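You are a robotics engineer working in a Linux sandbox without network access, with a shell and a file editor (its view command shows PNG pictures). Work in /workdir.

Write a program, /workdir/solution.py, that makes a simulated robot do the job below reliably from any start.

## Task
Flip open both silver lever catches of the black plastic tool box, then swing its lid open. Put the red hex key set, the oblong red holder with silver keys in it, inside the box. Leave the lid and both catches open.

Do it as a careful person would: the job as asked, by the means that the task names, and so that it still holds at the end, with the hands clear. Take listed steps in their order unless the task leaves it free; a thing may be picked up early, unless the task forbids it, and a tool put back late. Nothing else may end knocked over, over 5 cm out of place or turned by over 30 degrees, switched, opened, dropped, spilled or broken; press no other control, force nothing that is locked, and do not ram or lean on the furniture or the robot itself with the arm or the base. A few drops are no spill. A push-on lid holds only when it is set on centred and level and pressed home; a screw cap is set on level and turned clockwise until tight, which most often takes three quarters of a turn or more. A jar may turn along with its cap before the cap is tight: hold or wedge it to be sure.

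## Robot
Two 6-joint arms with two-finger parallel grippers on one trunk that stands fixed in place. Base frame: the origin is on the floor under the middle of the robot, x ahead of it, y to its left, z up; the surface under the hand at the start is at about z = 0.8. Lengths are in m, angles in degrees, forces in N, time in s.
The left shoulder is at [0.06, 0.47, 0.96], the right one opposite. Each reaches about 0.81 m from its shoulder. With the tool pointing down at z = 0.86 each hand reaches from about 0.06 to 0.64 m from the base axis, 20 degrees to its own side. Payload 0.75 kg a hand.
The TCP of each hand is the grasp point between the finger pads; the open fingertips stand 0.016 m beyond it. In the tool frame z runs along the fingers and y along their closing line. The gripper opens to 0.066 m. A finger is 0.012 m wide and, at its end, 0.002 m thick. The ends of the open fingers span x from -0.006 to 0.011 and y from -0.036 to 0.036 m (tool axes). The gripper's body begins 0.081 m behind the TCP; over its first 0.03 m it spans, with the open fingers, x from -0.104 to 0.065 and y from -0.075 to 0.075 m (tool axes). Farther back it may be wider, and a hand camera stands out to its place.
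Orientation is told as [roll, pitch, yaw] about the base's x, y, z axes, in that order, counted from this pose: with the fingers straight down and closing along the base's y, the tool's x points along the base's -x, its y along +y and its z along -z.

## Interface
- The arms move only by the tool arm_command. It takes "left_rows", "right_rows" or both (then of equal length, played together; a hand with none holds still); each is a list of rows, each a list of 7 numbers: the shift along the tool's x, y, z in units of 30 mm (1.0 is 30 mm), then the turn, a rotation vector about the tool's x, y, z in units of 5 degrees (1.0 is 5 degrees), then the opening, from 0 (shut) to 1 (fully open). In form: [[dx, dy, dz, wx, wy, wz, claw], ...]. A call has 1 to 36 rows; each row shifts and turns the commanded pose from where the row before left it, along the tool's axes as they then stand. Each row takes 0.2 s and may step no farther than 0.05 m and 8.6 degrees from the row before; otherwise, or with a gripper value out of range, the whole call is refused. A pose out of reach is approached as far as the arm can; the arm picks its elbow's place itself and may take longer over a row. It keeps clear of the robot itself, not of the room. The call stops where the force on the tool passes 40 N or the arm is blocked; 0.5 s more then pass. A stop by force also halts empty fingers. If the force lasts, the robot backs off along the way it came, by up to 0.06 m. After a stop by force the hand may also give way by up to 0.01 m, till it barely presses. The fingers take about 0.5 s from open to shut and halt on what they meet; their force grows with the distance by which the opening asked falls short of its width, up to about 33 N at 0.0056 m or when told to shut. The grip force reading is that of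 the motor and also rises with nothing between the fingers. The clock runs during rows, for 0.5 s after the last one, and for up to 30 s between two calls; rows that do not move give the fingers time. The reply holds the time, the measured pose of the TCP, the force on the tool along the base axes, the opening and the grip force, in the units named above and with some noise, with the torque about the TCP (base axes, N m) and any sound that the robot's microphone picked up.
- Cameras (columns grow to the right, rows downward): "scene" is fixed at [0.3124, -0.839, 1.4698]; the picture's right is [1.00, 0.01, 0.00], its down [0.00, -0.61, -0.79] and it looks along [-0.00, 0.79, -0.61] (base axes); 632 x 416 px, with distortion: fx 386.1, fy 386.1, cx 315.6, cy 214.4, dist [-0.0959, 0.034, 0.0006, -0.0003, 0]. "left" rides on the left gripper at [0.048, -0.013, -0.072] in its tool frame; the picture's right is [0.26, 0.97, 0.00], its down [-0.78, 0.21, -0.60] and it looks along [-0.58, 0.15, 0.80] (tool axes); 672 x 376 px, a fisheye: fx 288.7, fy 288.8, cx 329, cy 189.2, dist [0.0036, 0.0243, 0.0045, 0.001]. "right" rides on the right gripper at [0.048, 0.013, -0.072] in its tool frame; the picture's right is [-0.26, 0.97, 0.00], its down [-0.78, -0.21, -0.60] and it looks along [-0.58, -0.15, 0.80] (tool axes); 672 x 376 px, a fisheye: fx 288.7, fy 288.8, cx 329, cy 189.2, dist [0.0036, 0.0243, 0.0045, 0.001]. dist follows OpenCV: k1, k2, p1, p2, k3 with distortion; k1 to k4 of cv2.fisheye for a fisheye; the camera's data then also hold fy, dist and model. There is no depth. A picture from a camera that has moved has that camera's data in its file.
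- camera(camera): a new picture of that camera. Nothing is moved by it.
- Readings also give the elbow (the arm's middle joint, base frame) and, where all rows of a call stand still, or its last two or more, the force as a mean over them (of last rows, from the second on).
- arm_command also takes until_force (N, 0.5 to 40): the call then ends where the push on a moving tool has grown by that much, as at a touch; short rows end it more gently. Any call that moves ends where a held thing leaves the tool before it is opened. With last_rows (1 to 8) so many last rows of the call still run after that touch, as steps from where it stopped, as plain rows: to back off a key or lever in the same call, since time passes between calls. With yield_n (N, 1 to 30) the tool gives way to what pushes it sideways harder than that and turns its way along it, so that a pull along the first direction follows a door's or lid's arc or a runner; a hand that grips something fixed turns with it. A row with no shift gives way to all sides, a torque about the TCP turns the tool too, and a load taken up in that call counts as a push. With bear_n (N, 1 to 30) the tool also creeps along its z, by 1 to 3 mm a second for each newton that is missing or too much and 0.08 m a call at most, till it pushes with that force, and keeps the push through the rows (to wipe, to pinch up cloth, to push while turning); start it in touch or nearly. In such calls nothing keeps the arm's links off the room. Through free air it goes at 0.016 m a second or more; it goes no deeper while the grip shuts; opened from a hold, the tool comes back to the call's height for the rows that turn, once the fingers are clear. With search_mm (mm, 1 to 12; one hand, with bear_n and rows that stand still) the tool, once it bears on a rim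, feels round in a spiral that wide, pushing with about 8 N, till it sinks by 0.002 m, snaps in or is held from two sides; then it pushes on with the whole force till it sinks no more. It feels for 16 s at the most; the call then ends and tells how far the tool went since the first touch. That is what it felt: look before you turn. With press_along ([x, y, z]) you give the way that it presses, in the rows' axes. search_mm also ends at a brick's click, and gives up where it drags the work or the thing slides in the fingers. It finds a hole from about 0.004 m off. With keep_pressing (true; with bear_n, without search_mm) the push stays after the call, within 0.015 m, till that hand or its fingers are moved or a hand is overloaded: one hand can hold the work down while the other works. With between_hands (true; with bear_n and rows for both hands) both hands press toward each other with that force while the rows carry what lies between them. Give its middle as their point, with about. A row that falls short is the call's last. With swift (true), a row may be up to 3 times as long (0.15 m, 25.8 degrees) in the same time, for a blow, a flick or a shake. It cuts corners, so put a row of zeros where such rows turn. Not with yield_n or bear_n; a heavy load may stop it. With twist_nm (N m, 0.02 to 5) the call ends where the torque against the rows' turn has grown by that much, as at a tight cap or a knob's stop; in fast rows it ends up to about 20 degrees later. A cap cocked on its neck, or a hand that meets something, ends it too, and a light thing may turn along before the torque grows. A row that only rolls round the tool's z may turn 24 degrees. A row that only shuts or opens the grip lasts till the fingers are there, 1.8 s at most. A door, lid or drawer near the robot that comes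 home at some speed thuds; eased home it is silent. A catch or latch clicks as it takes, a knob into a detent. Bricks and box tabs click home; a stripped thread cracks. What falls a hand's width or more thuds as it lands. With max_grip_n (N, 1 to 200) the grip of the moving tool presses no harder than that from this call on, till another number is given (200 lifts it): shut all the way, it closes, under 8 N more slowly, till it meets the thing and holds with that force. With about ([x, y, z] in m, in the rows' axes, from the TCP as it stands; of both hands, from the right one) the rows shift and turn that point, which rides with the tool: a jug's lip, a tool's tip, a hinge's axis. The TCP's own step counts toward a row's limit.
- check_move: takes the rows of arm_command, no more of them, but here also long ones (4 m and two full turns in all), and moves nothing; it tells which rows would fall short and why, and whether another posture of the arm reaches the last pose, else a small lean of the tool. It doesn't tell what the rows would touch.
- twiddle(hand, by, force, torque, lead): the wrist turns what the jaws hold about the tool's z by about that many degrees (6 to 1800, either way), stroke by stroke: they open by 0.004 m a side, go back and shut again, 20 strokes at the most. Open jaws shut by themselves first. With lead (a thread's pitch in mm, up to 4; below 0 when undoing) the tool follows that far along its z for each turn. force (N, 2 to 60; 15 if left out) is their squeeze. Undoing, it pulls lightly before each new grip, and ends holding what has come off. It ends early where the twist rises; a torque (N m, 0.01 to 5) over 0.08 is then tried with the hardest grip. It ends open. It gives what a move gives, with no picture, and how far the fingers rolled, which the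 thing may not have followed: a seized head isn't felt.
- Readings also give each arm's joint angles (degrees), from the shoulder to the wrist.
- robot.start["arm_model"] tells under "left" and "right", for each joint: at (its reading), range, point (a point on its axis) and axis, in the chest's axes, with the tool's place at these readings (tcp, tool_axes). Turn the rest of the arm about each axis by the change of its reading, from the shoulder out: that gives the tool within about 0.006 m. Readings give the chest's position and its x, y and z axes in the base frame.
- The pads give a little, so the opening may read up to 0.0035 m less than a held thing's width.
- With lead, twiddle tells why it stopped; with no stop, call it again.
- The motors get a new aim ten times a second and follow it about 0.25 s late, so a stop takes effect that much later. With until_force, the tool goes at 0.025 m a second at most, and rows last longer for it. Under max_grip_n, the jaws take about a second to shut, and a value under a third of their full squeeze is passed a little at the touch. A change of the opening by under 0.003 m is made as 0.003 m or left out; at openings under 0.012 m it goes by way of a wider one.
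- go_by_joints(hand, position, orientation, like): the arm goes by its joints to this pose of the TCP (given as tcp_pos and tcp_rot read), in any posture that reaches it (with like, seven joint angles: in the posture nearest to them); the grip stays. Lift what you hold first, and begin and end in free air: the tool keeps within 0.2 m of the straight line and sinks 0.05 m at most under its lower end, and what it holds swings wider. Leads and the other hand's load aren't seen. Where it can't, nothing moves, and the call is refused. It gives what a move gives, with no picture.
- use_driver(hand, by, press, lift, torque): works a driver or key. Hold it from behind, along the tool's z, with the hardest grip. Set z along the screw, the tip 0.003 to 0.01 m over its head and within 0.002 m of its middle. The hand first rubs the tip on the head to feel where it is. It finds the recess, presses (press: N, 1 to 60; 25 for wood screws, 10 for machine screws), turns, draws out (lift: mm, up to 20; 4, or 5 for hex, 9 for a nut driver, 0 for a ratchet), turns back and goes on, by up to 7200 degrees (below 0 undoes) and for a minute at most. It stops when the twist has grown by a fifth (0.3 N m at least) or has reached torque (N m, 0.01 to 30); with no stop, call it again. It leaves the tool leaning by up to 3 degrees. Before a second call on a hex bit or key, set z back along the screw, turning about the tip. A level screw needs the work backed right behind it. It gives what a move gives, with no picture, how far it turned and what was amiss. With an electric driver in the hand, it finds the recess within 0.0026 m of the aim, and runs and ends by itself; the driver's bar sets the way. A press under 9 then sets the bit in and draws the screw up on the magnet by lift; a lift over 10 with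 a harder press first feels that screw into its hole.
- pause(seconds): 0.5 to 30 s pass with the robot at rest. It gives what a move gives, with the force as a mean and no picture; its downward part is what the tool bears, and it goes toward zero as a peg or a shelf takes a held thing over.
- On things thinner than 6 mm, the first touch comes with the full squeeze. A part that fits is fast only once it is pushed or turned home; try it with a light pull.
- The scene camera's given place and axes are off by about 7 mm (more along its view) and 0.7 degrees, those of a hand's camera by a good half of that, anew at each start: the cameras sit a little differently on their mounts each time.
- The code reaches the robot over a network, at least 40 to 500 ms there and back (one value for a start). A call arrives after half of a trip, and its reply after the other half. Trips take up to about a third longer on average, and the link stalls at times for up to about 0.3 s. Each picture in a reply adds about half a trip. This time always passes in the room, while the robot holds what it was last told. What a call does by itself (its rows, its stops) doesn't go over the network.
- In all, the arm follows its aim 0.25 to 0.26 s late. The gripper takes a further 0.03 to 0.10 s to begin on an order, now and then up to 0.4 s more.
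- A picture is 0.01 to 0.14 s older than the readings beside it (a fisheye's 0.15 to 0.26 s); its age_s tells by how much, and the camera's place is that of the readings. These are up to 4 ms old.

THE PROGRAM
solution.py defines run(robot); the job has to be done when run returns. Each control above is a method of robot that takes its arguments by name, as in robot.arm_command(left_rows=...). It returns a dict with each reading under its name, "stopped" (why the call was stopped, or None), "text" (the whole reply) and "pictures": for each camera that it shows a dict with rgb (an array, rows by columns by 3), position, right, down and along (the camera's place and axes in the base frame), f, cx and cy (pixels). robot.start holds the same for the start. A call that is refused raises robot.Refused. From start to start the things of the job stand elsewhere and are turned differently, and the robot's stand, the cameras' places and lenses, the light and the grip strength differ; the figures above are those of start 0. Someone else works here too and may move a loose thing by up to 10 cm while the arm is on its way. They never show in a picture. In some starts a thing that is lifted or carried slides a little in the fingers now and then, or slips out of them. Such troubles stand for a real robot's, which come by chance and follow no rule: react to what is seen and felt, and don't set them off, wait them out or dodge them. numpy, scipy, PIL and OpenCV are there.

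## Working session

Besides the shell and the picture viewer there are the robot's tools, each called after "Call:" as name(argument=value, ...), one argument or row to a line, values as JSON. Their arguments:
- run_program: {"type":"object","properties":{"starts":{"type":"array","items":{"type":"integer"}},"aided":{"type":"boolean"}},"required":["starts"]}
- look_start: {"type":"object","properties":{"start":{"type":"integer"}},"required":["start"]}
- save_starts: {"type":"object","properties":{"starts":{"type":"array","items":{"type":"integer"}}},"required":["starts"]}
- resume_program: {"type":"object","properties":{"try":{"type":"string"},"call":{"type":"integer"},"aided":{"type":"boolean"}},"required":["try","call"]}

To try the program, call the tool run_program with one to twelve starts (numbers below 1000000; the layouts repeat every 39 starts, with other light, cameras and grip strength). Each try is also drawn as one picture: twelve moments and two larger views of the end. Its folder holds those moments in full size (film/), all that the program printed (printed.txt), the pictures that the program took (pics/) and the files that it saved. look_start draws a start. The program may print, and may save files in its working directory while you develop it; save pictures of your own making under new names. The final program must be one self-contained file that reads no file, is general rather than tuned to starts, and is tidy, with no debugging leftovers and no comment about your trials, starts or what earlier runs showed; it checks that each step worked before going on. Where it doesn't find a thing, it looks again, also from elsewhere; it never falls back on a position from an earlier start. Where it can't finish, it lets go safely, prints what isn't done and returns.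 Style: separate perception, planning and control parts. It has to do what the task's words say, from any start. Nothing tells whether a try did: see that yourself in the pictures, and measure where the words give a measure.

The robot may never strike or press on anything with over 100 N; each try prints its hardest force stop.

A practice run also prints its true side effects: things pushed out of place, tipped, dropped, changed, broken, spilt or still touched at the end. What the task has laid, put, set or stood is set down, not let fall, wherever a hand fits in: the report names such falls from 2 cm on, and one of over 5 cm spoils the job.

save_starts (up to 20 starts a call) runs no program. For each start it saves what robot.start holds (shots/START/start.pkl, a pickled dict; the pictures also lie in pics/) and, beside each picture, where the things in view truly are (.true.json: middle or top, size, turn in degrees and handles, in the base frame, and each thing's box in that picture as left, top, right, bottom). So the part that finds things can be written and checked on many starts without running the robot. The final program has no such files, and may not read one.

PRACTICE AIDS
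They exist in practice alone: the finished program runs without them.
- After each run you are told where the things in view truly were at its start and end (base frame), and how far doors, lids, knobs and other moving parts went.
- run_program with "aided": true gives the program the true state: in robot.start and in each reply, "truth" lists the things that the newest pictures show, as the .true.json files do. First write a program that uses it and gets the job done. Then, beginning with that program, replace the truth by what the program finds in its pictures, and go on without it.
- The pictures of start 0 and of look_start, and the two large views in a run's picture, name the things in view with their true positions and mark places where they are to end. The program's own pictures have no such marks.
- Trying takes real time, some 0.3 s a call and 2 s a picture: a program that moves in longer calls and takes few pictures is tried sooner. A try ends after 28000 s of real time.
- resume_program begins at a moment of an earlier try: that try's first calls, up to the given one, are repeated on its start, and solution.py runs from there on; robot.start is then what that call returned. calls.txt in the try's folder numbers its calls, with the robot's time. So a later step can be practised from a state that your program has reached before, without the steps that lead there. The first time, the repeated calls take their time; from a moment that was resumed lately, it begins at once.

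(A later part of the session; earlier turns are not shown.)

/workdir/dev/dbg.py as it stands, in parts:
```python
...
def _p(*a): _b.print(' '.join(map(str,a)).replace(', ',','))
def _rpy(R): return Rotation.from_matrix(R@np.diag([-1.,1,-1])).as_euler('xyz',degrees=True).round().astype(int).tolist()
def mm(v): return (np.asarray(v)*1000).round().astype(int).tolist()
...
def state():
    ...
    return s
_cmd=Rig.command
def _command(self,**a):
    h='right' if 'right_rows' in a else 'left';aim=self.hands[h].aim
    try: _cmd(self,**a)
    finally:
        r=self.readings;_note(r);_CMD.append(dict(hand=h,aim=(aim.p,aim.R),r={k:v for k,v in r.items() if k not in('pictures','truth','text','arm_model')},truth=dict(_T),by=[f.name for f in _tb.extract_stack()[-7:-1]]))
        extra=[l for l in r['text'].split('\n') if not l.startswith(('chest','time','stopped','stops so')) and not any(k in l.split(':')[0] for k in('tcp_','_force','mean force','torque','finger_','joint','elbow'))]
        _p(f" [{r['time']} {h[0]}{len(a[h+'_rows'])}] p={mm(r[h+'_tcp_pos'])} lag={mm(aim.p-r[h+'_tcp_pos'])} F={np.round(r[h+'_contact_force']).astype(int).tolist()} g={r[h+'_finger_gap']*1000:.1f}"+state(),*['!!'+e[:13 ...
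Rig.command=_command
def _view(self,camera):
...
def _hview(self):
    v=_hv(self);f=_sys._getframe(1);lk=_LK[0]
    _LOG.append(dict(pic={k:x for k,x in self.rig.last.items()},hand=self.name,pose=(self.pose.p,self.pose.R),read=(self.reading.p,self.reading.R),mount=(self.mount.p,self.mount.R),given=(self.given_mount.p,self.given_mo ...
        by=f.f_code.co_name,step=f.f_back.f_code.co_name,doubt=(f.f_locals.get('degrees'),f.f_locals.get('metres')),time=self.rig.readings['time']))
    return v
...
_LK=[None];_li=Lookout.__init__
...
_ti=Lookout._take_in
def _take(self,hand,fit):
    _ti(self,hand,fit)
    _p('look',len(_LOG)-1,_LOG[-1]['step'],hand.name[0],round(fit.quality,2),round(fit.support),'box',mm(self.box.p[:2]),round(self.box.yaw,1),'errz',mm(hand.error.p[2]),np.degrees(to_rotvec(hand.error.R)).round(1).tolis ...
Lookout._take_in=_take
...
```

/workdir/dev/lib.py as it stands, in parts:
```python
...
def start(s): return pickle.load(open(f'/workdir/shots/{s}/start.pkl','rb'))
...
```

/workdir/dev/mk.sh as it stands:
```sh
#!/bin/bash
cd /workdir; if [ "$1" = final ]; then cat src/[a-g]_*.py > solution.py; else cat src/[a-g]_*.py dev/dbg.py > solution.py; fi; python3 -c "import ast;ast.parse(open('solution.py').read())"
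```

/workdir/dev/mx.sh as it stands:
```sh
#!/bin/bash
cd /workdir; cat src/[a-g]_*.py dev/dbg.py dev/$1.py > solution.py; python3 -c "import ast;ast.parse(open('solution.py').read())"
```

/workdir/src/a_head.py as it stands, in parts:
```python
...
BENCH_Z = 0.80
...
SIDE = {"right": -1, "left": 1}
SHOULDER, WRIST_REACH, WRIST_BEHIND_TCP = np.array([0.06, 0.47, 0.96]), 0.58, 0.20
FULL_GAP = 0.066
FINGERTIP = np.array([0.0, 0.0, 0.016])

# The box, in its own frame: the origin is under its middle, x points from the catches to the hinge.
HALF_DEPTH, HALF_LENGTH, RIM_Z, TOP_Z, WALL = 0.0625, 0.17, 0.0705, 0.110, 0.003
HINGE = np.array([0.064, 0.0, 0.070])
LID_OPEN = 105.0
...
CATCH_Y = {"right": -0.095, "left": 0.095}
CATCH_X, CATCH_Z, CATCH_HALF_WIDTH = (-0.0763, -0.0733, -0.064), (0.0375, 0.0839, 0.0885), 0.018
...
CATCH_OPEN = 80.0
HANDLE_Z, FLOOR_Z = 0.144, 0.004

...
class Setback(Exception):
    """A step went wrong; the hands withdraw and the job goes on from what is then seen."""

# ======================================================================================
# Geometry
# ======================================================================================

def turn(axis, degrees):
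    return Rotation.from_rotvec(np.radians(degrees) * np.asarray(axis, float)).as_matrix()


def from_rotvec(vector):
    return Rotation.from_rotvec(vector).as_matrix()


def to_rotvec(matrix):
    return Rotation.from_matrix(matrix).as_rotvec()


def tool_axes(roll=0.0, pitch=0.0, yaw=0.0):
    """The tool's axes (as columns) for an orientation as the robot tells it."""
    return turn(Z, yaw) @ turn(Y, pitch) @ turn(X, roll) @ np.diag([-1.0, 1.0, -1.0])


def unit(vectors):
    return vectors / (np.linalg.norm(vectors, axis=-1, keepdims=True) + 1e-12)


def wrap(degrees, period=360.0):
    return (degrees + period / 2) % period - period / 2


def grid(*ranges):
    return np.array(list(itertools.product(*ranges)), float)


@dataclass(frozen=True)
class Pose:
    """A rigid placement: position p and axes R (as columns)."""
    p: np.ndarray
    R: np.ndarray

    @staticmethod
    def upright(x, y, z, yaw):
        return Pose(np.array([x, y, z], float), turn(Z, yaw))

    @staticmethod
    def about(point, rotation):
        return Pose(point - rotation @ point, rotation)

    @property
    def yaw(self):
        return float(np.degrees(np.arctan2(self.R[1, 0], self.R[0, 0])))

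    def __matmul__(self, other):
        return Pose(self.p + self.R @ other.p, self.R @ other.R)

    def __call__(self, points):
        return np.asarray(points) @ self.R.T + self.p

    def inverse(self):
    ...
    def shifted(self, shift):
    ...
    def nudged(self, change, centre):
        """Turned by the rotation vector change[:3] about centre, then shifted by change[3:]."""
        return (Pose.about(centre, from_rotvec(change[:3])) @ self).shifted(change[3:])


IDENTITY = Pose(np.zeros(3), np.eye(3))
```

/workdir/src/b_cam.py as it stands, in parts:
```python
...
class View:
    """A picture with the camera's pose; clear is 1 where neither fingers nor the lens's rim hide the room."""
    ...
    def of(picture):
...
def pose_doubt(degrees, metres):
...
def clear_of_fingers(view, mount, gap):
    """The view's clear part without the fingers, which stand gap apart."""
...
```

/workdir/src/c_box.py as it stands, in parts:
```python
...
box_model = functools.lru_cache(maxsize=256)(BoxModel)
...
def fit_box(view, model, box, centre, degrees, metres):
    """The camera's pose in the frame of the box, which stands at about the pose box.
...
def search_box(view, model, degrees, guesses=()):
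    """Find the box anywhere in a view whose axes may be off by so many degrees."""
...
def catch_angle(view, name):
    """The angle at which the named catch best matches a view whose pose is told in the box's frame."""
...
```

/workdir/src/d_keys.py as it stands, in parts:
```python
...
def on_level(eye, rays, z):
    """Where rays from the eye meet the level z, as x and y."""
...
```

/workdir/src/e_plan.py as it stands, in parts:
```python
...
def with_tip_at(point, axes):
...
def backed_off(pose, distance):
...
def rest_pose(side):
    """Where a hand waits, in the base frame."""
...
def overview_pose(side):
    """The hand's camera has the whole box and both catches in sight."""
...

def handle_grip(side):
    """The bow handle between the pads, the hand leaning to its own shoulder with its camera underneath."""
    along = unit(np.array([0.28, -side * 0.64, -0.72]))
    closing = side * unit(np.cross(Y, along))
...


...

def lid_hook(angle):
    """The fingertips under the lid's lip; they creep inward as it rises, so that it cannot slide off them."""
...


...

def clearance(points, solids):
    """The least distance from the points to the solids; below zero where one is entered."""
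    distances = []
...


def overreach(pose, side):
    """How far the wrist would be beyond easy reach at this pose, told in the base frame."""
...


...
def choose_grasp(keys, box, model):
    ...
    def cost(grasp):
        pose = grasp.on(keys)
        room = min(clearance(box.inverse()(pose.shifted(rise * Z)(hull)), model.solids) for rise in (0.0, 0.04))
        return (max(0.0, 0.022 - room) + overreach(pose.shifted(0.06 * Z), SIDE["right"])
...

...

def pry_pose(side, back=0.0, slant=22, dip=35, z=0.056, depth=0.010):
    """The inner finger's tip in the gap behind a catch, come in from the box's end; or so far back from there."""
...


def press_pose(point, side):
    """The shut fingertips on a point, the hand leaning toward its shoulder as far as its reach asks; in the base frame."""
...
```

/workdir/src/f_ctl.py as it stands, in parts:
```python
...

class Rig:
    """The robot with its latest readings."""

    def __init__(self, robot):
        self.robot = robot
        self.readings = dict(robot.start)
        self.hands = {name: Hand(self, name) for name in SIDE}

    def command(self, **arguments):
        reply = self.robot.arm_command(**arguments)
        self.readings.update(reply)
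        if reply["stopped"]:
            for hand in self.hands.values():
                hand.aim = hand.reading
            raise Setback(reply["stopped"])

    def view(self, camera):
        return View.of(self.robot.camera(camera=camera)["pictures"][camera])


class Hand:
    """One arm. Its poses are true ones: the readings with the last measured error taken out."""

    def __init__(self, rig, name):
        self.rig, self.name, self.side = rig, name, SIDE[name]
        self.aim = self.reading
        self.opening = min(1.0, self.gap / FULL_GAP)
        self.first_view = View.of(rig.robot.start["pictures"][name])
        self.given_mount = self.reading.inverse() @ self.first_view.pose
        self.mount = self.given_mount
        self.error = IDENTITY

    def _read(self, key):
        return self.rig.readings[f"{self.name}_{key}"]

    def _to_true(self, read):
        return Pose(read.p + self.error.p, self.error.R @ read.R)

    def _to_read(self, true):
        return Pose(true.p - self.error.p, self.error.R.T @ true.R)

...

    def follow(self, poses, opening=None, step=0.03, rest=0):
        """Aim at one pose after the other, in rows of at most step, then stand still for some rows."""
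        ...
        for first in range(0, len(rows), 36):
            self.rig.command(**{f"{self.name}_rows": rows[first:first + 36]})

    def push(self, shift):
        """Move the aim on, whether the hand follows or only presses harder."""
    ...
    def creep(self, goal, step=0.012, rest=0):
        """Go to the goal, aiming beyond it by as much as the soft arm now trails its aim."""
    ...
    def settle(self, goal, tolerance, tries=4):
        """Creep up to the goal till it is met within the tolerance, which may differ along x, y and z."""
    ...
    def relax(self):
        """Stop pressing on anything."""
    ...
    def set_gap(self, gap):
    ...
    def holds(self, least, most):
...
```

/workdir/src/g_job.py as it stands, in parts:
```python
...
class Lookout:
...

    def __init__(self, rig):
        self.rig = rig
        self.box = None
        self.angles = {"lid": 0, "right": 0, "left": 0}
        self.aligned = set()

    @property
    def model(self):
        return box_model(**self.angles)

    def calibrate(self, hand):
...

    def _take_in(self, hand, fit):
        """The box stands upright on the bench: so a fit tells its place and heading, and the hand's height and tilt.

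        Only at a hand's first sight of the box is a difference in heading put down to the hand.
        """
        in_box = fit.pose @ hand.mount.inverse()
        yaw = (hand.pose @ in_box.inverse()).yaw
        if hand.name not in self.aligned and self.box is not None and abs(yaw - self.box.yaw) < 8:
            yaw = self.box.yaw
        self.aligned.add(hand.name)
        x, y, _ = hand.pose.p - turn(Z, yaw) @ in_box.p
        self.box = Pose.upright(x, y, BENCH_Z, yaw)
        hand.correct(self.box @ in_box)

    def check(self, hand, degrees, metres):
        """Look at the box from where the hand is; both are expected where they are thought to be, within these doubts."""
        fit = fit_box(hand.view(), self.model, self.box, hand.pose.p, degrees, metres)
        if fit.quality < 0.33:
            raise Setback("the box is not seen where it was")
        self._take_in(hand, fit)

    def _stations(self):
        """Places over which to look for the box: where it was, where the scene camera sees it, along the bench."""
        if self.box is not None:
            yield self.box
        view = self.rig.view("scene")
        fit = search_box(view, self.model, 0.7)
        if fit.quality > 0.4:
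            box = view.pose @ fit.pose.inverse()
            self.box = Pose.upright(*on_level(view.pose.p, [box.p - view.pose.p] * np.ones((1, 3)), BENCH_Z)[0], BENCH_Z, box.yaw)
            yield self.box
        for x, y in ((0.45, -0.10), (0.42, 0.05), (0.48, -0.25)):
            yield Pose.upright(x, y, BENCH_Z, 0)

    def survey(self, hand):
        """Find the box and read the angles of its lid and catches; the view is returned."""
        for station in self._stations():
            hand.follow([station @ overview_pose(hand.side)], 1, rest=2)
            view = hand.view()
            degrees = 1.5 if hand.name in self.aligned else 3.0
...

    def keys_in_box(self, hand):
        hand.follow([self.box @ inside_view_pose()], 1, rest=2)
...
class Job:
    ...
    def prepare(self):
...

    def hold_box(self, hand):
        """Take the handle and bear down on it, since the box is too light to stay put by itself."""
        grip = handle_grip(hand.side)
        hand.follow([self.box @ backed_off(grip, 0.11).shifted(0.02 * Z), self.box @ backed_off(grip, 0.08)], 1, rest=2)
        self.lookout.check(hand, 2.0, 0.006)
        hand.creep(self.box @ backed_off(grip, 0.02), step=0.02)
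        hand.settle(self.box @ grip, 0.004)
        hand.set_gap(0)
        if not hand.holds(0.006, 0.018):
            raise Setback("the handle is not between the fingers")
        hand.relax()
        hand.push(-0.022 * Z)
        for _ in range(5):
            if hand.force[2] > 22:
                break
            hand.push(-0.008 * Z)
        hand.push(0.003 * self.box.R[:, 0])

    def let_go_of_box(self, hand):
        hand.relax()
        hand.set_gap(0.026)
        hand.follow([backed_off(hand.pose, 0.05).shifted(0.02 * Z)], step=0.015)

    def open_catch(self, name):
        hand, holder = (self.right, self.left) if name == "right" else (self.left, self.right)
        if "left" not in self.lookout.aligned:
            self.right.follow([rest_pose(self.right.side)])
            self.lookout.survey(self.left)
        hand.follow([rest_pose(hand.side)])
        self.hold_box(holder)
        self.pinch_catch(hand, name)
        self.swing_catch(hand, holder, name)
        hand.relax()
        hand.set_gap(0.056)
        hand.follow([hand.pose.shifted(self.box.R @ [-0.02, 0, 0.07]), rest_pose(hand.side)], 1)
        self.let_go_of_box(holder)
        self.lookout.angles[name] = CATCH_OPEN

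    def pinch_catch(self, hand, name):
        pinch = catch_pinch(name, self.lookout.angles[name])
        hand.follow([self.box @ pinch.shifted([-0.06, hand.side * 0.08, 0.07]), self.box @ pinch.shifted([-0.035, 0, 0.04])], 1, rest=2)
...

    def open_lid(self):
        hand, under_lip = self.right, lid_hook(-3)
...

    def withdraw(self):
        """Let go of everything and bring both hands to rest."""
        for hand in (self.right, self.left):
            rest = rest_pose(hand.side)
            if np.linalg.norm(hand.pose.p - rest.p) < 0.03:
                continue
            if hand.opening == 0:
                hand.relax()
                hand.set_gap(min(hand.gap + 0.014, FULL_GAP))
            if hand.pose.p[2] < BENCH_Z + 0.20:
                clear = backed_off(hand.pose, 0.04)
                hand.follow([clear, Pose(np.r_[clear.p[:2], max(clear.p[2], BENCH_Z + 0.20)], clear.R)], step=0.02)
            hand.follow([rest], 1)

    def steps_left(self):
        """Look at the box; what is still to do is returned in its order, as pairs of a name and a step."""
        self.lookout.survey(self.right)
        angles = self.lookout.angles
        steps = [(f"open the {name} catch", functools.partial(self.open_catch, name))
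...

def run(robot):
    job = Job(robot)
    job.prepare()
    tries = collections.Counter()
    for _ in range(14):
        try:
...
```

```bash
cd /workdir; python3 - <<'E'
s=open('src/a_head.py').read()
s=s.replace('''def unit(vectors):''','''def tool_angles(axes):
    return Rotation.from_matrix(axes @ tool_axes()).as_euler("xyz", degrees=True)


def unit(vectors):''')
s=s.replace('''        return (Pose.about(centre, from_rotvec(change[:3])) @ self).shifted(change[3:])
''','''        return (Pose.about(centre, from_rotvec(change[:3])) @ self).shifted(change[3:])

    def change_to(self, other):
        """The change that nudges this pose, about its own position, onto the other."""
        return np.r_[to_rotvec(other.R @ self.R.T), other.p - self.p]
''')
s=s.replace('''FINGERTIP = np.array([0.0, 0.0, 0.016])
''','''FINGERTIP = np.array([0.0, 0.0, 0.016])
WRIST_JOINT, WRIST_DOWN, WRIST_UP = 5, [40, -5, 0, 100, 0, 90, 40], [25, -20, 0, 145, -55, -55, 30]
''')
s=s.replace('HANDLE_Z, FLOOR_Z = 0.144, 0.004','FLOOR_Z = 0.004').replace('HALF_DEPTH, HALF_LENGTH, RIM_Z, TOP_Z, WALL = 0.0625, 0.17, 0.0705, 0.110, 0.003','HALF_DEPTH, HALF_LENGTH, RIM_Z, TOP_Z = 0.0625, 0.17, 0.0705, 0.110')
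open('src/a_head.py','w').write(s)

s=open('src/d_keys.py').read()
s+='''

# ======================================================================================
# Perception: what the sightings tell together
# ======================================================================================

def arm_jacobian(arm, angles):
    """How the tool turns and shifts with each joint, from the arm's model and its joint angles."""
    chain, axes, points = IDENTITY, [], []
    for point, axis, at, angle in zip(arm["point"], arm["axis"], arm["at"], angles):
        axes.append(chain.R @ axis)
        points.append(chain(point))
        chain = chain @ Pose.about(np.array(point), turn(axis, angle - at))
    return np.hstack([axes, np.cross(axes, chain(arm["tcp"]) - points)]).T


class Estimate:
    """A Kalman filter over the box's x, y and heading and the errors of both arms' joint readings."""

    JOINTS = {"right": slice(3, 10), "left": slice(10, 17)}
    JOINT_DOUBT = np.tile(np.radians([0.8, 0.8, 0.0, 0.8, 3.0, 2.0, 3.0]), 2)
    DRIFT = np.r_[0.0015, 0.0015, np.radians(0.4), 0.15 * JOINT_DOUBT]

    def __init__(self):
        self.state = np.zeros(17)
        self.covariance = np.diag(np.r_[np.zeros(3), self.JOINT_DOUBT] ** 2)
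        self.box_known = False

    @property
    def box(self):
        return Pose.upright(*self.state[:2], BENCH_Z, np.degrees(self.state[2]))

    def joint_errors(self, name):
        return self.state[self.JOINTS[name]]

    def _place_box(self, box):
        self.state[:3] = *box.p[:2], np.radians(box.yaw)
        self.covariance[:3] = self.covariance[:, :3] = 0
        self.covariance[:3, :3] = np.diag([0.1, 0.1, 0.5]) ** 2
        self.box_known = True

    def _compare(self, name, felt, jacobian, in_box):
        seen = self.box @ in_box
        slope = np.zeros((6, 17))
        slope[:, self.JOINTS[name]] = jacobian
        slope[3:5, :2] = -np.eye(2)
        slope[:, 2] = -np.r_[Z, np.cross(Z, seen.p - self.box.p)]
        spread = slope @ self.covariance @ slope.T + np.diag(pose_doubt(0.8, 0.0035) ** 2)
        return felt.change_to(seen), slope, np.linalg.inv(spread)

    def take_in(self, name, reading, jacobian, in_box):
        """The named hand, at this reading, saw itself at the pose in_box; a misfit too great means a moved box."""
        self.covariance += np.diag(self.DRIFT ** 2)
        felt = reading.nudged(jacobian @ self.joint_errors(name), reading.p)
        miss, slope, weight = self._compare(name, felt, jacobian, in_box)
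        if not self.box_known or miss @ weight @ miss > 30:
            self._place_box(felt @ in_box.inverse())
            miss, slope, weight = self._compare(name, felt, jacobian, in_box)
        gain = self.covariance @ slope.T @ weight
        self.state += gain @ miss
        self.covariance -= gain @ slope @ self.covariance
'''
open('src/d_keys.py','w').write(s)

s=open('src/e_plan.py').read()
a=s.index('def handle_grip');b=s.index('def lid_hook')
s=s[:a]+'''def press_pose(box, side):
    """The shut fingertips on the lid, in the base frame; the hand leans back as far as the arm's reach asks."""
    spot = box([-0.030, 0.0, TOP_Z])
    away = spot - SHOULDER * [1, side, 1]
    poses = [with_tip_at(spot, tool_axes(pitch=-lean, yaw=np.degrees(np.arctan2(away[1], away[0]))))
             for lean in range(20, 60, 5)]
    return min(poses, key=lambda pose: overreach(pose.shifted(0.05 * Z), side))


# To pry a catch, the hand comes in from the box's end. The right one dips enough to clear the hex key set,
# the left one, which reaches farther, little enough to keep its wrist bent.
PRY_GAP, PRY_SLANT, PRY_DIP = 0.038, 22, {"right": 36, "left": 28}


def sideways_axes(side, dip, twist=0.0):
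    """The tool points along the box's front, with its camera underneath; twist rolls it the way a catch opens."""
    lean = turn(X, side * dip) @ turn(Z, side * PRY_SLANT) @ turn(-Y, twist)
    along, closing = lean @ (-side * Y), lean @ (side * X)
    return np.stack([np.cross(closing, along), closing, along], 1)


def sideways_rest_pose(side):
    """Where a hand waits with its wrist bent up, in the base frame."""
    return Pose(np.array([0.32, side * 0.25, 1.04]), sideways_axes(side, 10))


def sideways_view_pose(name):
    return with_tip_at([-0.14, SIDE[name] * 0.185, 0.135], sideways_axes(SIDE[name], PRY_DIP[name] - 3))


def pry_pose(name, depth=0.012, x=-0.0675, z=0.055, twist=0.0, more_dip=0.0):
    """The inner fingertip in the gap behind the catch's plate, at x and z when it is in at its full depth."""
    side, dip = SIDE[name], PRY_DIP[name]
    axes = sideways_axes(side, dip + more_dip, twist)
    tip = [x, CATCH_Y[name] + side * (CATCH_HALF_WIDTH - depth), z + (0.012 - depth) * np.tan(np.radians(dip))]
    return with_tip_at(tip - side * PRY_GAP / 2 * axes[:, 1], axes)


def pry_twist(name):
    """The fingertip turns like a screwdriver between the box and the plate, which cracks the catch open."""
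    return [pry_pose(name, x=-0.0675 - 1e-4 * twist, twist=twist) for twist in range(6, 43, 6)]


def pry_swing(name):
    """The fingertip, flat again, leads the loose catch outward and down."""
    return [pry_pose(name, x=x, z=z, twist=twist, more_dip=more_dip) for x, z, twist, more_dip
            in ((-0.078, 0.055, 22, 0), (-0.084, 0.053, 0, 2), (-0.089, 0.047, 0, 4), (-0.091, 0.041, 0, 6))]


'''+s[b:]
a=s.index('def clearance');b=s.index('def overreach')
s=s[:a]+s[b:]
s=s.replace("clearance(box.inverse()(pose.shifted(rise * Z)(hull)), model.solids)","model.clearance(box.inverse()(pose.shifted(rise * Z)(hull)))")
s=s[:s.rindex('def pry_pose')].rstrip()+'\n'
open('src/e_plan.py','w').write(s)

s=open('src/f_ctl.py').read()
a=s.index('class Rig:');b=s.index('    def follow(')
s=s[:a]+'''class Rig:
    """The robot with its latest readings."""

    def __init__(self, robot):
        self.robot = robot
        self.readings = dict(robot.start)
        self.estimate = Estimate()
        self.hands = {name: Hand(self, name) for name in SIDE}

    def move(self, control, **arguments):
        """Call a control that moves an arm; where the move falls short, the hands' aims are their readings again."""
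        try:
            reply = control(**arguments)
            self.readings.update(reply)
            trouble = reply["stopped"] or ("out of reach" in reply["text"] and "a pose is out of reach")
        except self.robot.Refused as refusal:
            trouble = str(refusal)
        if trouble:
            for hand in self.hands.values():
                hand.aim = hand.reading
            raise Setback(trouble)

    def view(self, camera):
        return View.of(self.robot.camera(camera=camera)["pictures"][camera])


class Hand:
    """One arm. Its poses are true ones: the readings with their estimated error taken out."""

    def __init__(self, rig, name):
        self.rig, self.name, self.side = rig, name, SIDE[name]
        self.aim = self.reading
        self.opening = min(1.0, self.gap / FULL_GAP)
        self.first_view = View.of(rig.robot.start["pictures"][name])
        self.given_mount = self.reading.inverse() @ self.first_view.pose
        self.mount = self.given_mount
        self.local_error = np.zeros(6)

    def _read(self, key):
        return self.rig.readings[f"{self.name}_{key}"]

    @property
    def reading(self):
        return Pose(np.array(self._read("tcp_pos"), float), tool_axes(*self._read("tcp_rot")))

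    @property
    def gap(self):
        return float(self._read("finger_gap"))

    @property
    def force(self):
        return np.array(self._read("contact_force"), float)

    @property
    def wrist_is_up(self):
        return self._read("joint angles")[WRIST_JOINT] < 0

    @property
    def jacobian(self):
        return arm_jacobian(self.rig.robot.start["arm_model"][self.name], self._read("joint angles"))

    @property
    def error(self):
        return self.jacobian @ self.rig.estimate.joint_errors(self.name) + self.local_error

    def _to_true(self, read):
        return read.nudged(self.error, read.p)

    def _to_read(self, true):
        return true.nudged(-self.error, true.p)

    @property
    def pose(self):
        return self._to_true(self.reading)

    @property
    def target(self):
        """The true pose that the arm was last told to take."""
        return self._to_true(self.aim)

    def view(self):
        """A new picture, with the camera's true pose as far as it is known."""
        view = self.rig.view(self.name)
        return replace(view, pose=self.pose @ self.mount, clear=clear_of_fingers(view, self.mount, self.gap))

    def locate(self, camera_in_box):
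        """Take in where the hand's camera is seen to be; what the joints' errors don't explain is kept as local."""
        estimate, in_box = self.rig.estimate, camera_in_box @ self.mount.inverse()
        estimate.take_in(self.name, self.reading, self.jacobian, in_box)
        self.local_error += self.reading.change_to(estimate.box @ in_box) - self.error

    def change_posture(self, pose, posture):
        """Go by the joints, through free air, to the pose in about this posture."""
        self.local_error = np.zeros(6)
        self.aim = pose
        self.rig.move(self.rig.robot.go_by_joints, hand=self.name, position=pose.p.tolist(),
                      orientation=tool_angles(pose.R).tolist(), like=posture)

'''+s[b:]
s=s.replace('self.rig.command(**{','self.rig.move(self.rig.robot.arm_command, **{')
open('src/f_ctl.py','w').write(s)

s=open('src/g_job.py').read()
a=s.index('    def __init__(self, rig):');b=s.index('    @property\n    def model')
s=s[:a]+'''    def __init__(self, rig):
        self.rig = rig
        self.angles = {"lid": 0, "right": 0, "left": 0}
        self.last_seen = None

    @property
    def box(self):
        return self.rig.estimate.box

'''+s[b:]
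a=s.index('    def _take_in');b=s.index('    def keys_in_box')
s=s[:a]+'''    def _take_in(self, hand, fit):
        hand.locate(fit.pose)
        self.last_seen = self.box

    def check(self, hand, degrees, metres):
        """Look at the box from where the hand is; both are expected where they are thought to be, within these doubts."""
        fit = fit_box(hand.view(), self.model, self.box, hand.pose.p, degrees, metres)
        if fit.quality < 0.33:
            raise Setback("the box is not seen where it was")
        self._take_in(hand, fit)

    def _stations(self):
        """Places over which to look for the box: where it was, where the scene camera sees it, along the bench."""
        if self.last_seen is not None:
            yield self.last_seen
        view = self.rig.view("scene")
        fit = search_box(view, self.model, 0.7)
        if fit.quality > 0.4:
            box = view.pose @ fit.pose.inverse()
            yield Pose.upright(*on_level(view.pose.p, box.p[None] - view.pose.p, BENCH_Z)[0], BENCH_Z, box.yaw)
        for x, y in ((0.45, -0.10), (0.42, 0.05), (0.48, -0.25)):
            yield Pose.upright(x, y, BENCH_Z, 0)

    def survey(self, hand):
        """Find the box and read the angles of its lid and catches."""
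        for station in self._stations():
            hand.follow([station @ overview_pose(hand.side)], 1, rest=2)
            view = hand.view()
            lids = (0, LID_OPEN) if min(self.angles["right"], self.angles["left"]) > 0 else (0,)
            fits = {lid: search_box(view, box_model(**{**self.angles, "lid": lid}), 2.5, [station]) for lid in lids}
            lid = max(fits, key=lambda angle: fits[angle].merit)
            if fits[lid].quality > 0.38:
                self._take_in(hand, fits[lid])
                in_box = replace(view, pose=fits[lid].pose)
                self.angles = {"lid": lid, **{name: catch_angle(in_box, name) for name in CATCH_Y}}
                return
        raise Setback("the box is not found")

'''+s[b:]
a=s.index('    def hold_box');b=s.index('    def open_lid')
s=s[:a]+'''    def hold_box(self, hand):
        """Bear down on the lid, since the box is too light to stay put by itself."""
        press = press_pose(self.box, hand.side)
        down = -Z - 0.2 * unit(press.R[:, 2] * [1, 1, 0])
        hand.follow([press.shifted(0.09 * Z), press.shifted(0.03 * Z)], 0, rest=1)
        hand.creep(press.shifted(0.002 * Z))
        hand.push(0.025 * down)
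        for _ in range(6):
            if hand.force[2] > 26:
                break
            hand.push(0.008 * down)
        if abs(hand.pose.p[2] - press.p[2]) > 0.018:
            raise Setback("the lid is not under the fingers")

    def open_catch(self, name):
        hand, holder = (self.right, self.left) if name == "right" else (self.left, self.right)
        if holder is self.left:
            self.right.follow([rest_pose(self.right.side)])
            self.lookout.survey(self.left)
        hand.change_posture(sideways_rest_pose(hand.side), WRIST_UP)
        self.hold_box(holder)
        self.reach_behind_catch(hand, name)
        self.swing_catch(hand, name)
        self.lookout.angles[name] = CATCH_OPEN

    def reach_behind_catch(self, hand, name):
        mouth = pry_pose(name, depth=-0.010)
        hand.follow([self.box @ sideways_view_pose(name)], PRY_GAP / FULL_GAP, rest=2)
        self.lookout.check(hand, 2.5, 0.010)
        hand.creep(self.box @ backed_off(mouth, 0.035).shifted(-0.010 * X), step=0.02, rest=2)
        self.lookout.check(hand, 1.2, 0.005)
        hand.creep(self.box @ mouth.shifted(-0.006 * X), rest=2)
        self.lookout.check(hand, 0.8, 0.003)
        hand.settle(self.box @ mouth, [0.0012, 0.003, 0.002])
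        hand.view()
        hand.creep(self.box @ pry_pose(name, depth=0.002), step=0.005)
        hand.creep(self.box @ pry_pose(name), step=0.005, rest=1)
        hand.view()

    def swing_catch(self, hand, name):
        trail = hand.target.p - hand.pose.p
        for pose in pry_twist(name)[::2]:
            hand.follow([(self.box @ pose).shifted(trail * [0, 1, 1])])
        hand.view()
        for pose in pry_swing(name):
            hand.creep(self.box @ pose, step=0.004, rest=1)
        hand.push(-0.006 * Z)
        hand.view()

'''+s[b:]
a=s.index('    def withdraw');b=s.index('    def steps_left')
s=s[:a]+'''    def withdraw(self):
        """Let go of everything and bring both hands to rest, a prying hand first."""
        for hand in sorted((self.right, self.left), key=lambda hand: not hand.wrist_is_up):
            rest = rest_pose(hand.side)
            if np.linalg.norm(hand.pose.p - rest.p) < 0.03:
                continue
            if hand.holds(0.005, FULL_GAP):
                hand.relax()
                hand.set_gap(min(hand.gap + 0.014, FULL_GAP))
            if hand.pose.p[2] < BENCH_Z + 0.18:
                clear = backed_off(hand.pose, 0.045)
                hand.follow([clear, Pose(np.r_[clear.p[:2], max(clear.p[2], BENCH_Z + 0.20)], clear.R)], step=0.015)
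            if hand.wrist_is_up:
                hand.follow([sideways_rest_pose(hand.side)])
                hand.change_posture(rest, WRIST_DOWN)
            hand.follow([rest], 1)

'''+s[b:]
s=s.replace('''        self.lookout.survey(self.right)
        angles''','''        self.rig.estimate.box_known = False
        self.lookout.survey(self.right)
        angles''')
open('src/g_job.py','w').write(s)

s=open('dev/dbg.py').read()
s=s.replace('''_cmd=Rig.command
def _command(self,**a):
    h='right' if 'right_rows' in a else 'left';aim=self.hands[h].aim
    try: _cmd(self,**a)''','''_cmd=Rig.move
def _command(self,control,**a):
    h=a.get('hand') or('right' if 'right_rows' in a else 'left');aim=self.hands[h].aim
    try: _cmd(self,control,**a)''')
s=s.replace("{len(a[h+'_rows'])}] p={mm(r[h+'_tcp_pos'])}","{len(a.get(h+'_rows',[]))}] p={mm(_LK[0].box.inverse()(self.hands[h].pose(FINGERTIP+(-SIDE[h]*PRY_GAP/2*-Y if self.hands[h].wrist_is_up else 0))))}")
s=s.replace("*['!!'+e[:130] for e in extra])","*['!!'+e[:130] for e in extra],*([np.round(r[h+'_joint angles']).astype(int).tolist()] if 'hand' in a else []))")
s=s.replace('Rig.command=_command','Rig.move=_command')
s=s.replace("box=lk.box and(lk.box.p,lk.box.R)","box=(lk.box.p,lk.box.R),q=self._read('joint angles')")
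s=s.replace("_ti(self,hand,fit)\n","was=self.box.inverse()@hand.pose;_ti(self,hand,fit);ch=was.change_to(self.box.inverse()@hand.pose)\n")
s=s.replace("'errz',mm(hand.error.p[2]),np.degrees(to_rotvec(hand.error.R)).round(1).tolist(),'tip',mm(self.box.inverse()(hand.pose(FINGERTIP))),_rpy(self.box.R.T@hand.pose.R))","'moved',mm(ch[3:]),np.degrees(ch[:3]).round(1).tolist(),'local',mm(hand.local_error[3:]),np.degrees(hand.local_error[:3]).round().astype(int).tolist())")
open('dev/dbg.py','w').write(s)
E
cat > dev/x3.py <<'E'

def _run(robot):
    job=Job(robot);job.prepare()
    for k in range(2):
        try:
            job.rig.estimate.box_known=False;job.lookout.survey(job.right);_p('step',k);job.open_catch(['right','left'][k])
        except Setback as e: _p('SETBACK',e)
        job.withdraw()
    job.lookout.survey(job.right)
E
dev/mx.sh x3; grep -n "PRY_GAP/2" dev/dbg.py | cut -c1-200
```

```text
26:        _p(f" [{r['time']} {h[0]}{len(a.get(h+'_rows',[]))}] p={mm(_LK[0].box.inverse()(self.hands[h].pose(FINGERTIP+(-SIDE[h]*PRY_GAP/2*-Y if self.hands[h].wrist_is_up else 0))))} lag={mm(aim.p-r[
```

Call:
run_program(
  starts=[3],
  aided=true,
)

```text
start 3: the program ran to its end; ended at 127 s after 82 calls; force stops 0; side effects: none; picture: runs/020_start3/film.png
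truly, at the start (base frame, m): left tool box catch middle [0.378, 0.045, 0.865], turned to 0.0 degrees (shut 0.0, open 80.0); right tool box catch middle [0.378, -0.145, 0.865], turned to 0.0 degrees (shut 0.0, open 80.0); tool box lid middle [0.448, -0.05, 0.9], turned to -0.0 degrees (shut 0.0, open 105.0); hex key set middle [0.316, -0.371, 0.814], turned -67.0 degrees; tool box middle [0.45, -0.05, 0.837], turned -90.0 degrees
truly, at the end (base frame, m): left tool box catch middle [0.345, 0.051, 0.84], turned to 80.0 degrees (shut 0.0, open 80.0); right tool box catch middle [0.343, -0.139, 0.84], turned to 80.0 degrees (shut 0.0, open 80.0); tool box lid middle [0.434, -0.045, 0.9], turned to -0.0 degrees (shut 0.0, open 105.0); hex key set middle [0.316, -0.371, 0.814], turned -67.0 degrees; tool box middle [0.435, -0.045, 0.837], turned -91.0 degrees; spoke middle [0.548, 0.044, 0.802], turned 176.0 degrees; spoke middle [0.562, 0.034, 0.802], turned 4.0 degrees; spoke middle [0.576, 0.035, 0.802], turned 177.0 degrees; spoke middle [0.589, 0.018, 0.802], turned 4.0 degrees; spoke middle [0.604, 0.047, 0.802], turned 5.0 degrees; spoke middle [0.617, 0.029, 0.802], turned 4.0 degrees; spoke middle [0.631, 0.036, 0.802], turned 177.0 degrees; shop rag middle [0.625, 0.452, 0.801], its own corners [[0.521, 0.494, 0.801], [0.522, 0.494, 0.803], [0.721, 0.503, 0.802], [0.72, 0.506, 0.801]], 52% lying open; spoke middle [0.645, 0.028, 0.802], turned 177.0 degrees
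truly, parts that move: left tool box catch turns from 0 (shut) to 80 (open) degrees: 0 at the start, 0 to 80 on the way, 80 at the end; right tool box catch turns from 0 (shut) to 80 (open) degrees: 0 at the start, 0 to 80 on the way, 80 at the end; tool box lid turns from 0 (shut) to 105 (open) degrees: -0 at the start, -0 to -0 on the way, -0 at the end; kitchen scale tare button slides from 0 (shut) to 2 (open) mm: -0 at the start, -0 to -0 on the way, -0 at the end
```

```bash
cd /workdir; sed -i 's/(-SIDE\[h\]\*PRY_GAP\/2\*-Y if/(SIDE[h]*PRY_GAP\/2*Y if/' dev/dbg.py; dev/log.sh 20 10
```

```text
 [13.6 r9] p=[281,-150,186] lag=[1,4,-1] F=[-4,-12,-3]
look 2 _survey r 0.78 218 box [453,-54] 0.4 moved [-454,55,4] [-0.2,0.1,-0.3] local [0,0,1] [0,0,0]
survey {'lid': 0,'right': 0,'left': 0} true  R=0 L=0 lid=-0 box=[450,-50,837],-90 hex=[316,-371,814],-67
step 0
 [17.7 r7] p=[-157,-273,247] lag=[1,-1,6] F=[-1,1,-7]
 [20.8 l12] p=[-156,102,189] lag=[1,-2,-4] F=[-6,18,-5]
look 3 _survey l 0.73 223 box [452,-54] -0.5 moved [-8,-9,5] [-3.5,3.0,4.8] local [1,-1,1] [0,0,0]
survey {'lid': 0,'right': 0,'left': 0} true  R=0 L=0 lid=-0 box=[450,-50,837],-90 hex=[316,-371,814],-67
 [26.4 r0] p=[-104,-189,240] lag=[-1,0,0] F=[2,2,5] [12,-19,0,149,-75,-58,45]
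 [29.4 l12] p=[-28,-2,153] lag=[1,0,-8] F=[0,-1,5] g=0.0
 [30.9 l4] p=[-26,-1,118] lag=[-2,1,-14] F=[8,-10,15] box=[451,-51,837],-90
 [32.3 l4] p=[-25,-2,118] lag=[-5,6,-39] F=[5,-8,24] box=[452,-52,837],-90
 [33.5 l2] p=[-24,-2,118] lag=[-6,8,-47] F=[7,-9,29] box=[452,-53,837],-90
 [35.4 r6] p=[-122,-191,140] lag=[0,0,-1] F=[1,-2,5] g=38.1
look 4 reach_behind_catch r 0.49 174 box [454,-49] 0.8 moved [-12,-1,0] [0.6,-0.4,-0.2] local [-2,0,0] [0,0,0]
 [37.8 r6] p=[-94,-151,85] lag=[4,2,4] F=[-7,-7,3]
look 5 reach_behind_catch r 0.54 124 box [455,-48] 0.7 moved [0,-1,-1] [0.2,-0.1,0.5] local [-1,-1,-1] [0,0,0]
 [40.1 r6] p=[-74,-124,70] lag=[4,3,4] F=[-8,-8,4]
look 6 reach_behind_catch r 0.49 94 box [455,-48] 0.7 moved [0,1,0] [0.3,0.0,-0.2] local [-1,0,-1] [0,0,0]
 [41.6 r2] p=[-69,-122,70] lag=[5,2,4] F=[-9,-4,2]
 [43.1 r3] p=[-67,-112,62] lag=[5,4,5] F=[-10,-8,7] g=37.6 box=[453,-53,837],-90
 [44.5 r4] p=[-65,-104,54] lag=[3,6,5] F=[-13,-16,8] box=[454,-52,837],-90
 [45.6 r1] p=[-64,-104,54] lag=[-4,8,5] F=[0,-10,5] g=37.7 box=[454,-52,837],-89
 [46.6 r2] p=[-65,-104,53] lag=[-4,8,7] F=[0,-7,6] g=37.9 R=12 box=[455,-51,837],-89
 [47.7 r2] p=[-67,-103,53] lag=[-3,8,6] F=[-2,-6,4] g=37.7 R=16 box=[455,-50,837],-89
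 [48.9 r2] p=[-69,-105,52] lag=[-2,9,8] F=[-3,-7,4] g=36.7 R=23 box=[456,-50,837],-89
 [50.8 r5] p=[-73,-102,50] lag=[-7,9,12] F=[14,0,-9] g=39.3 R=24
 [52.4 r5] p=[-83,-98,56] lag=[-7,6,8] F=[16,3,-7] g=39.4 R=32 box=[451,-52,837],-91
 [53.9 r4] p=[-86,-98,55] lag=[-10,2,0] F=[18,6,-2] g=39.9 R=38
 [55.5 r5] p=[-88,-98,52] lag=[-12,-1,-10] F=[14,4,8] R=52 box=[450,-53,837],-91
 [56.4 r1] p=[-94,-96,46] lag=[-7,-3,-10] F=[5,3,14] g=38.9 R=80
 [59.8 r13] p=[-117,-131,177] lag=[2,2,15] F=[-1,2,-8] g=38.1
 [61.5 r5] p=[-114,-192,239] lag=[0,-1,3] F=[4,2,4]
 [65.2 r0] p=[-157,-281,250] lag=[1,2,5] F=[-7,-5,-7] [30,-16,0,105,0,90,30]
 [66.1 r1] p=[-160,-281,250] lag=[1,1,4] F=[-8,-3,-8] g=66.0
 [68.3 l8] p=[-43,13,163] lag=[1,-1,23] F=[1,-1,-8] box=[443,-43,837],-92
 [71.6 l13] p=[-149,374,249] lag=[-1,2,2] F=[11,-7,3] g=65.6
 [74.0 r9] p=[-159,-103,180] lag=[2,4,5] F=[-6,-12,-2]
look 11 _survey r 0.7 204 box [447,-44] -0.7 moved [10,-9,2] [-0.9,0.2,1.4] local [0,0,2] [-1,0,0]
survey {'lid': 0,'right': 80,'left': 0} true  R=80 L=0 lid=-0 box=[443,-43,837],-92 hex=[316,-371,814],-67
step 1
 [79.5 l0] p=[-95,288,242] lag=[-2,1,8] F=[12,-6,-5] [12,-18,0,148,-75,-58,45]
 [82.6 r12] p=[-31,0,138] lag=[1,0,3] F=[1,3,4] g=0.0
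 [83.8 r3] p=[-29,1,117] lag=[0,-1,-2] F=[5,8,14] box=[444,-42,837],-92
 [85.3 r4] p=[-28,2,117] lag=[-4,-5,-27] F=[4,4,29] box=[445,-41,837],-92
 [87.3 l7] p=[-124,194,129] lag=[3,-4,4] F=[-6,9,2] g=37.6
look 12 reach_behind_catch l 0.57 195 box [454,-50] -2.1 moved [-13,2,2] [-1.2,-1.1,1.2] local [-1,0,-1] [-1,0,0]
 [89.8 l7] p=[-90,151,83] lag=[3,-3,3] F=[-8,8,4]
look 13 reach_behind_catch l 0.54 156 box [454,-50] -2.2 moved [0,0,-1] [-0.0,0.1,-0.0] local [0,0,-1] [0,0,0]
 [91.9 l5] p=[-73,123,66] lag=[3,-3,4] F=[-6,9,6]
look 14 reach_behind_catch l 0.53 131 box [454,-50] -2.2 moved [0,-1,0] [-0.4,0.5,0.0] local [0,0,-1] [-1,0,0]
 [93.3 l2] p=[-69,121,67] lag=[4,-2,4] F=[-9,7,5]
 [94.4 l2] p=[-68,123,66] lag=[4,-2,5] F=[-9,5,6] g=37.2
 [95.9 l3] p=[-67,113,60] lag=[4,-3,4] F=[-8,11,6] box=[446,-41,837],-92
 [97.3 l4] p=[-67,101,54] lag=[4,-4,5] F=[-7,9,6] g=37.4
 [98.4 l1] p=[-66,101,54] lag=[-2,-3,5] F=[2,-1,3]
 [99.5 l2] p=[-68,102,53] lag=[-1,-4,6] F=[0,-1,5] L=10 box=[447,-42,837],-92
 [100.5 l2] p=[-70,101,54] lag=[0,-3,6] F=[-2,2,8] g=37.1 L=18
 [101.6 l2] p=[-71,101,52] lag=[0,-3,7] F=[-1,1,5] g=36.7 L=25
 [103.4 l5] p=[-75,100,49] lag=[-3,-3,12] F=[10,-8,-9] g=38.4 L=26
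 [105.1 l5] p=[-76,106,54] lag=[-12,-7,11] F=[18,-9,-9] g=39.3 L=28 box=[446,-42,837],-92
 [106.7 l5] p=[-81,104,53] lag=[-19,-9,5] F=[20,-3,-6] g=39.9 L=41 box=[445,-41,837],-92
 [108.4 l5] p=[-104,91,49] lag=[-6,0,-3] F=[5,-2,2] g=38.9 L=80
 [109.2 l1] p=[-103,91,49] lag=[-6,0,-9] F=[0,6,14] g=38.2
 [112.7 l13] p=[-134,125,171] lag=[2,-2,21] F=[1,-2,-6] g=37.6 box=[440,-36,837],-91
 [114.6 l6] p=[-114,290,240] lag=[-2,2,7] F=[12,-4,-5]
 [118.3 l0] p=[-168,364,254] lag=[1,-2,3] F=[-8,6,-8] [30,-15,0,105,0,91,30]
 [119.2 l1] p=[-168,374,253] lag=[0,0,0] F=[-2,2,0] g=65.6
 [121.2 r7] p=[-47,-9,157] lag=[0,2,28] F=[0,0,-8] box=[435,-45,837],-91
 [123.9 r10] p=[-142,-282,245] lag=[-3,-4,8] F=[9,7,4] g=65.6
 [126.3 r9] p=[-156,-102,181] lag=[2,3,5] F=[-5,-12,-3]
look 19 _survey r 0.63 194 box [451,-53] -2.1 moved [7,5,-1] [-0.1,0.1,-1.5] local [3,2,1] [-1,0,-1]
survey {'lid': 0,'right': 80,'left': 80} true  R=80 L=80 lid=-0 box=[435,-45,837],-91 hex=[316,-371,814],-67
```

```bash
cd /workdir; python3 - <<'E'
s=open('src/e_plan.py').read()
a=s.index('def pry_twist');b=s.index('def lid_hook')
s=s[:a]+'''def pry_twist(name):
    """The fingertip turns like a screwdriver between the box and the plate, which cracks the catch open."""
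    return [pry_pose(name, x=-0.068 - 1.2e-4 * twist, twist=twist) for twist in (5, 15, 25, 35, 45)]


def pry_swing(name):
    """The fingertip leads the loose catch outward and down, turning flat again."""
    return [pry_pose(name, x=x, z=z, twist=twist, more_dip=more_dip) for x, z, twist, more_dip
            in ((-0.080, 0.055, 45, 0), (-0.086, 0.052, 42, 0), (-0.090, 0.048, 25, 3), (-0.091, 0.043, 5, 6))]


'''+s[b:]
open('src/e_plan.py','w').write(s)
s=open('src/g_job.py').read()
a=s.index('    def swing_catch');b=s.index('    def open_lid')
s=s[:a]+'''    def swing_catch(self, hand, name):
        trail = hand.target.p - hand.pose.p
        hand.follow([(self.box @ pose).shifted(trail * [0, 1, 1]) for pose in pry_twist(name)], rest=1)
        for pose in pry_swing(name):
            hand.creep(self.box @ pose, step=0.004, rest=1)
        for _ in range(4):
            hand.push(-0.006 * Z)
            if hand.force[2] > 14 or hand.pose.p[2] < (self.box @ pose).p[2] - 0.006:
                break
        hand.view()
        hand.relax()
        hand.follow([self.box @ pose.shifted([0.004, 0, 0.028])], step=0.012)

'''+s[b:]
s=s.replace('''        hand.settle(self.box @ mouth, [0.0012, 0.003, 0.002])
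        hand.view()
''','''        hand.settle(self.box @ mouth, [0.0012, 0.003, 0.002])
''')
s=s.replace('''            if hand.holds(0.005, FULL_GAP):
                hand.relax()
                hand.set_gap(min(hand.gap + 0.014, FULL_GAP))
            if hand.pose.p[2] < BENCH_Z + 0.18:
''','''            if hand.pose.p[2] < BENCH_Z + 0.18:
                hand.relax()
                if hand.holds(0.005, FULL_GAP):
                    hand.set_gap(min(hand.gap + 0.014, FULL_GAP))
''')
s=s.replace('''def run(robot):
    job = Job(robot)
    job.prepare()
    tries = collections.Counter()
''','''def run(robot):
    job = Job(robot)
    job.prepare()
    tries, steps = collections.Counter(), []
''')
open('src/g_job.py','w').write(s)
E
dev/mk.sh
```

```text
(no output)
```

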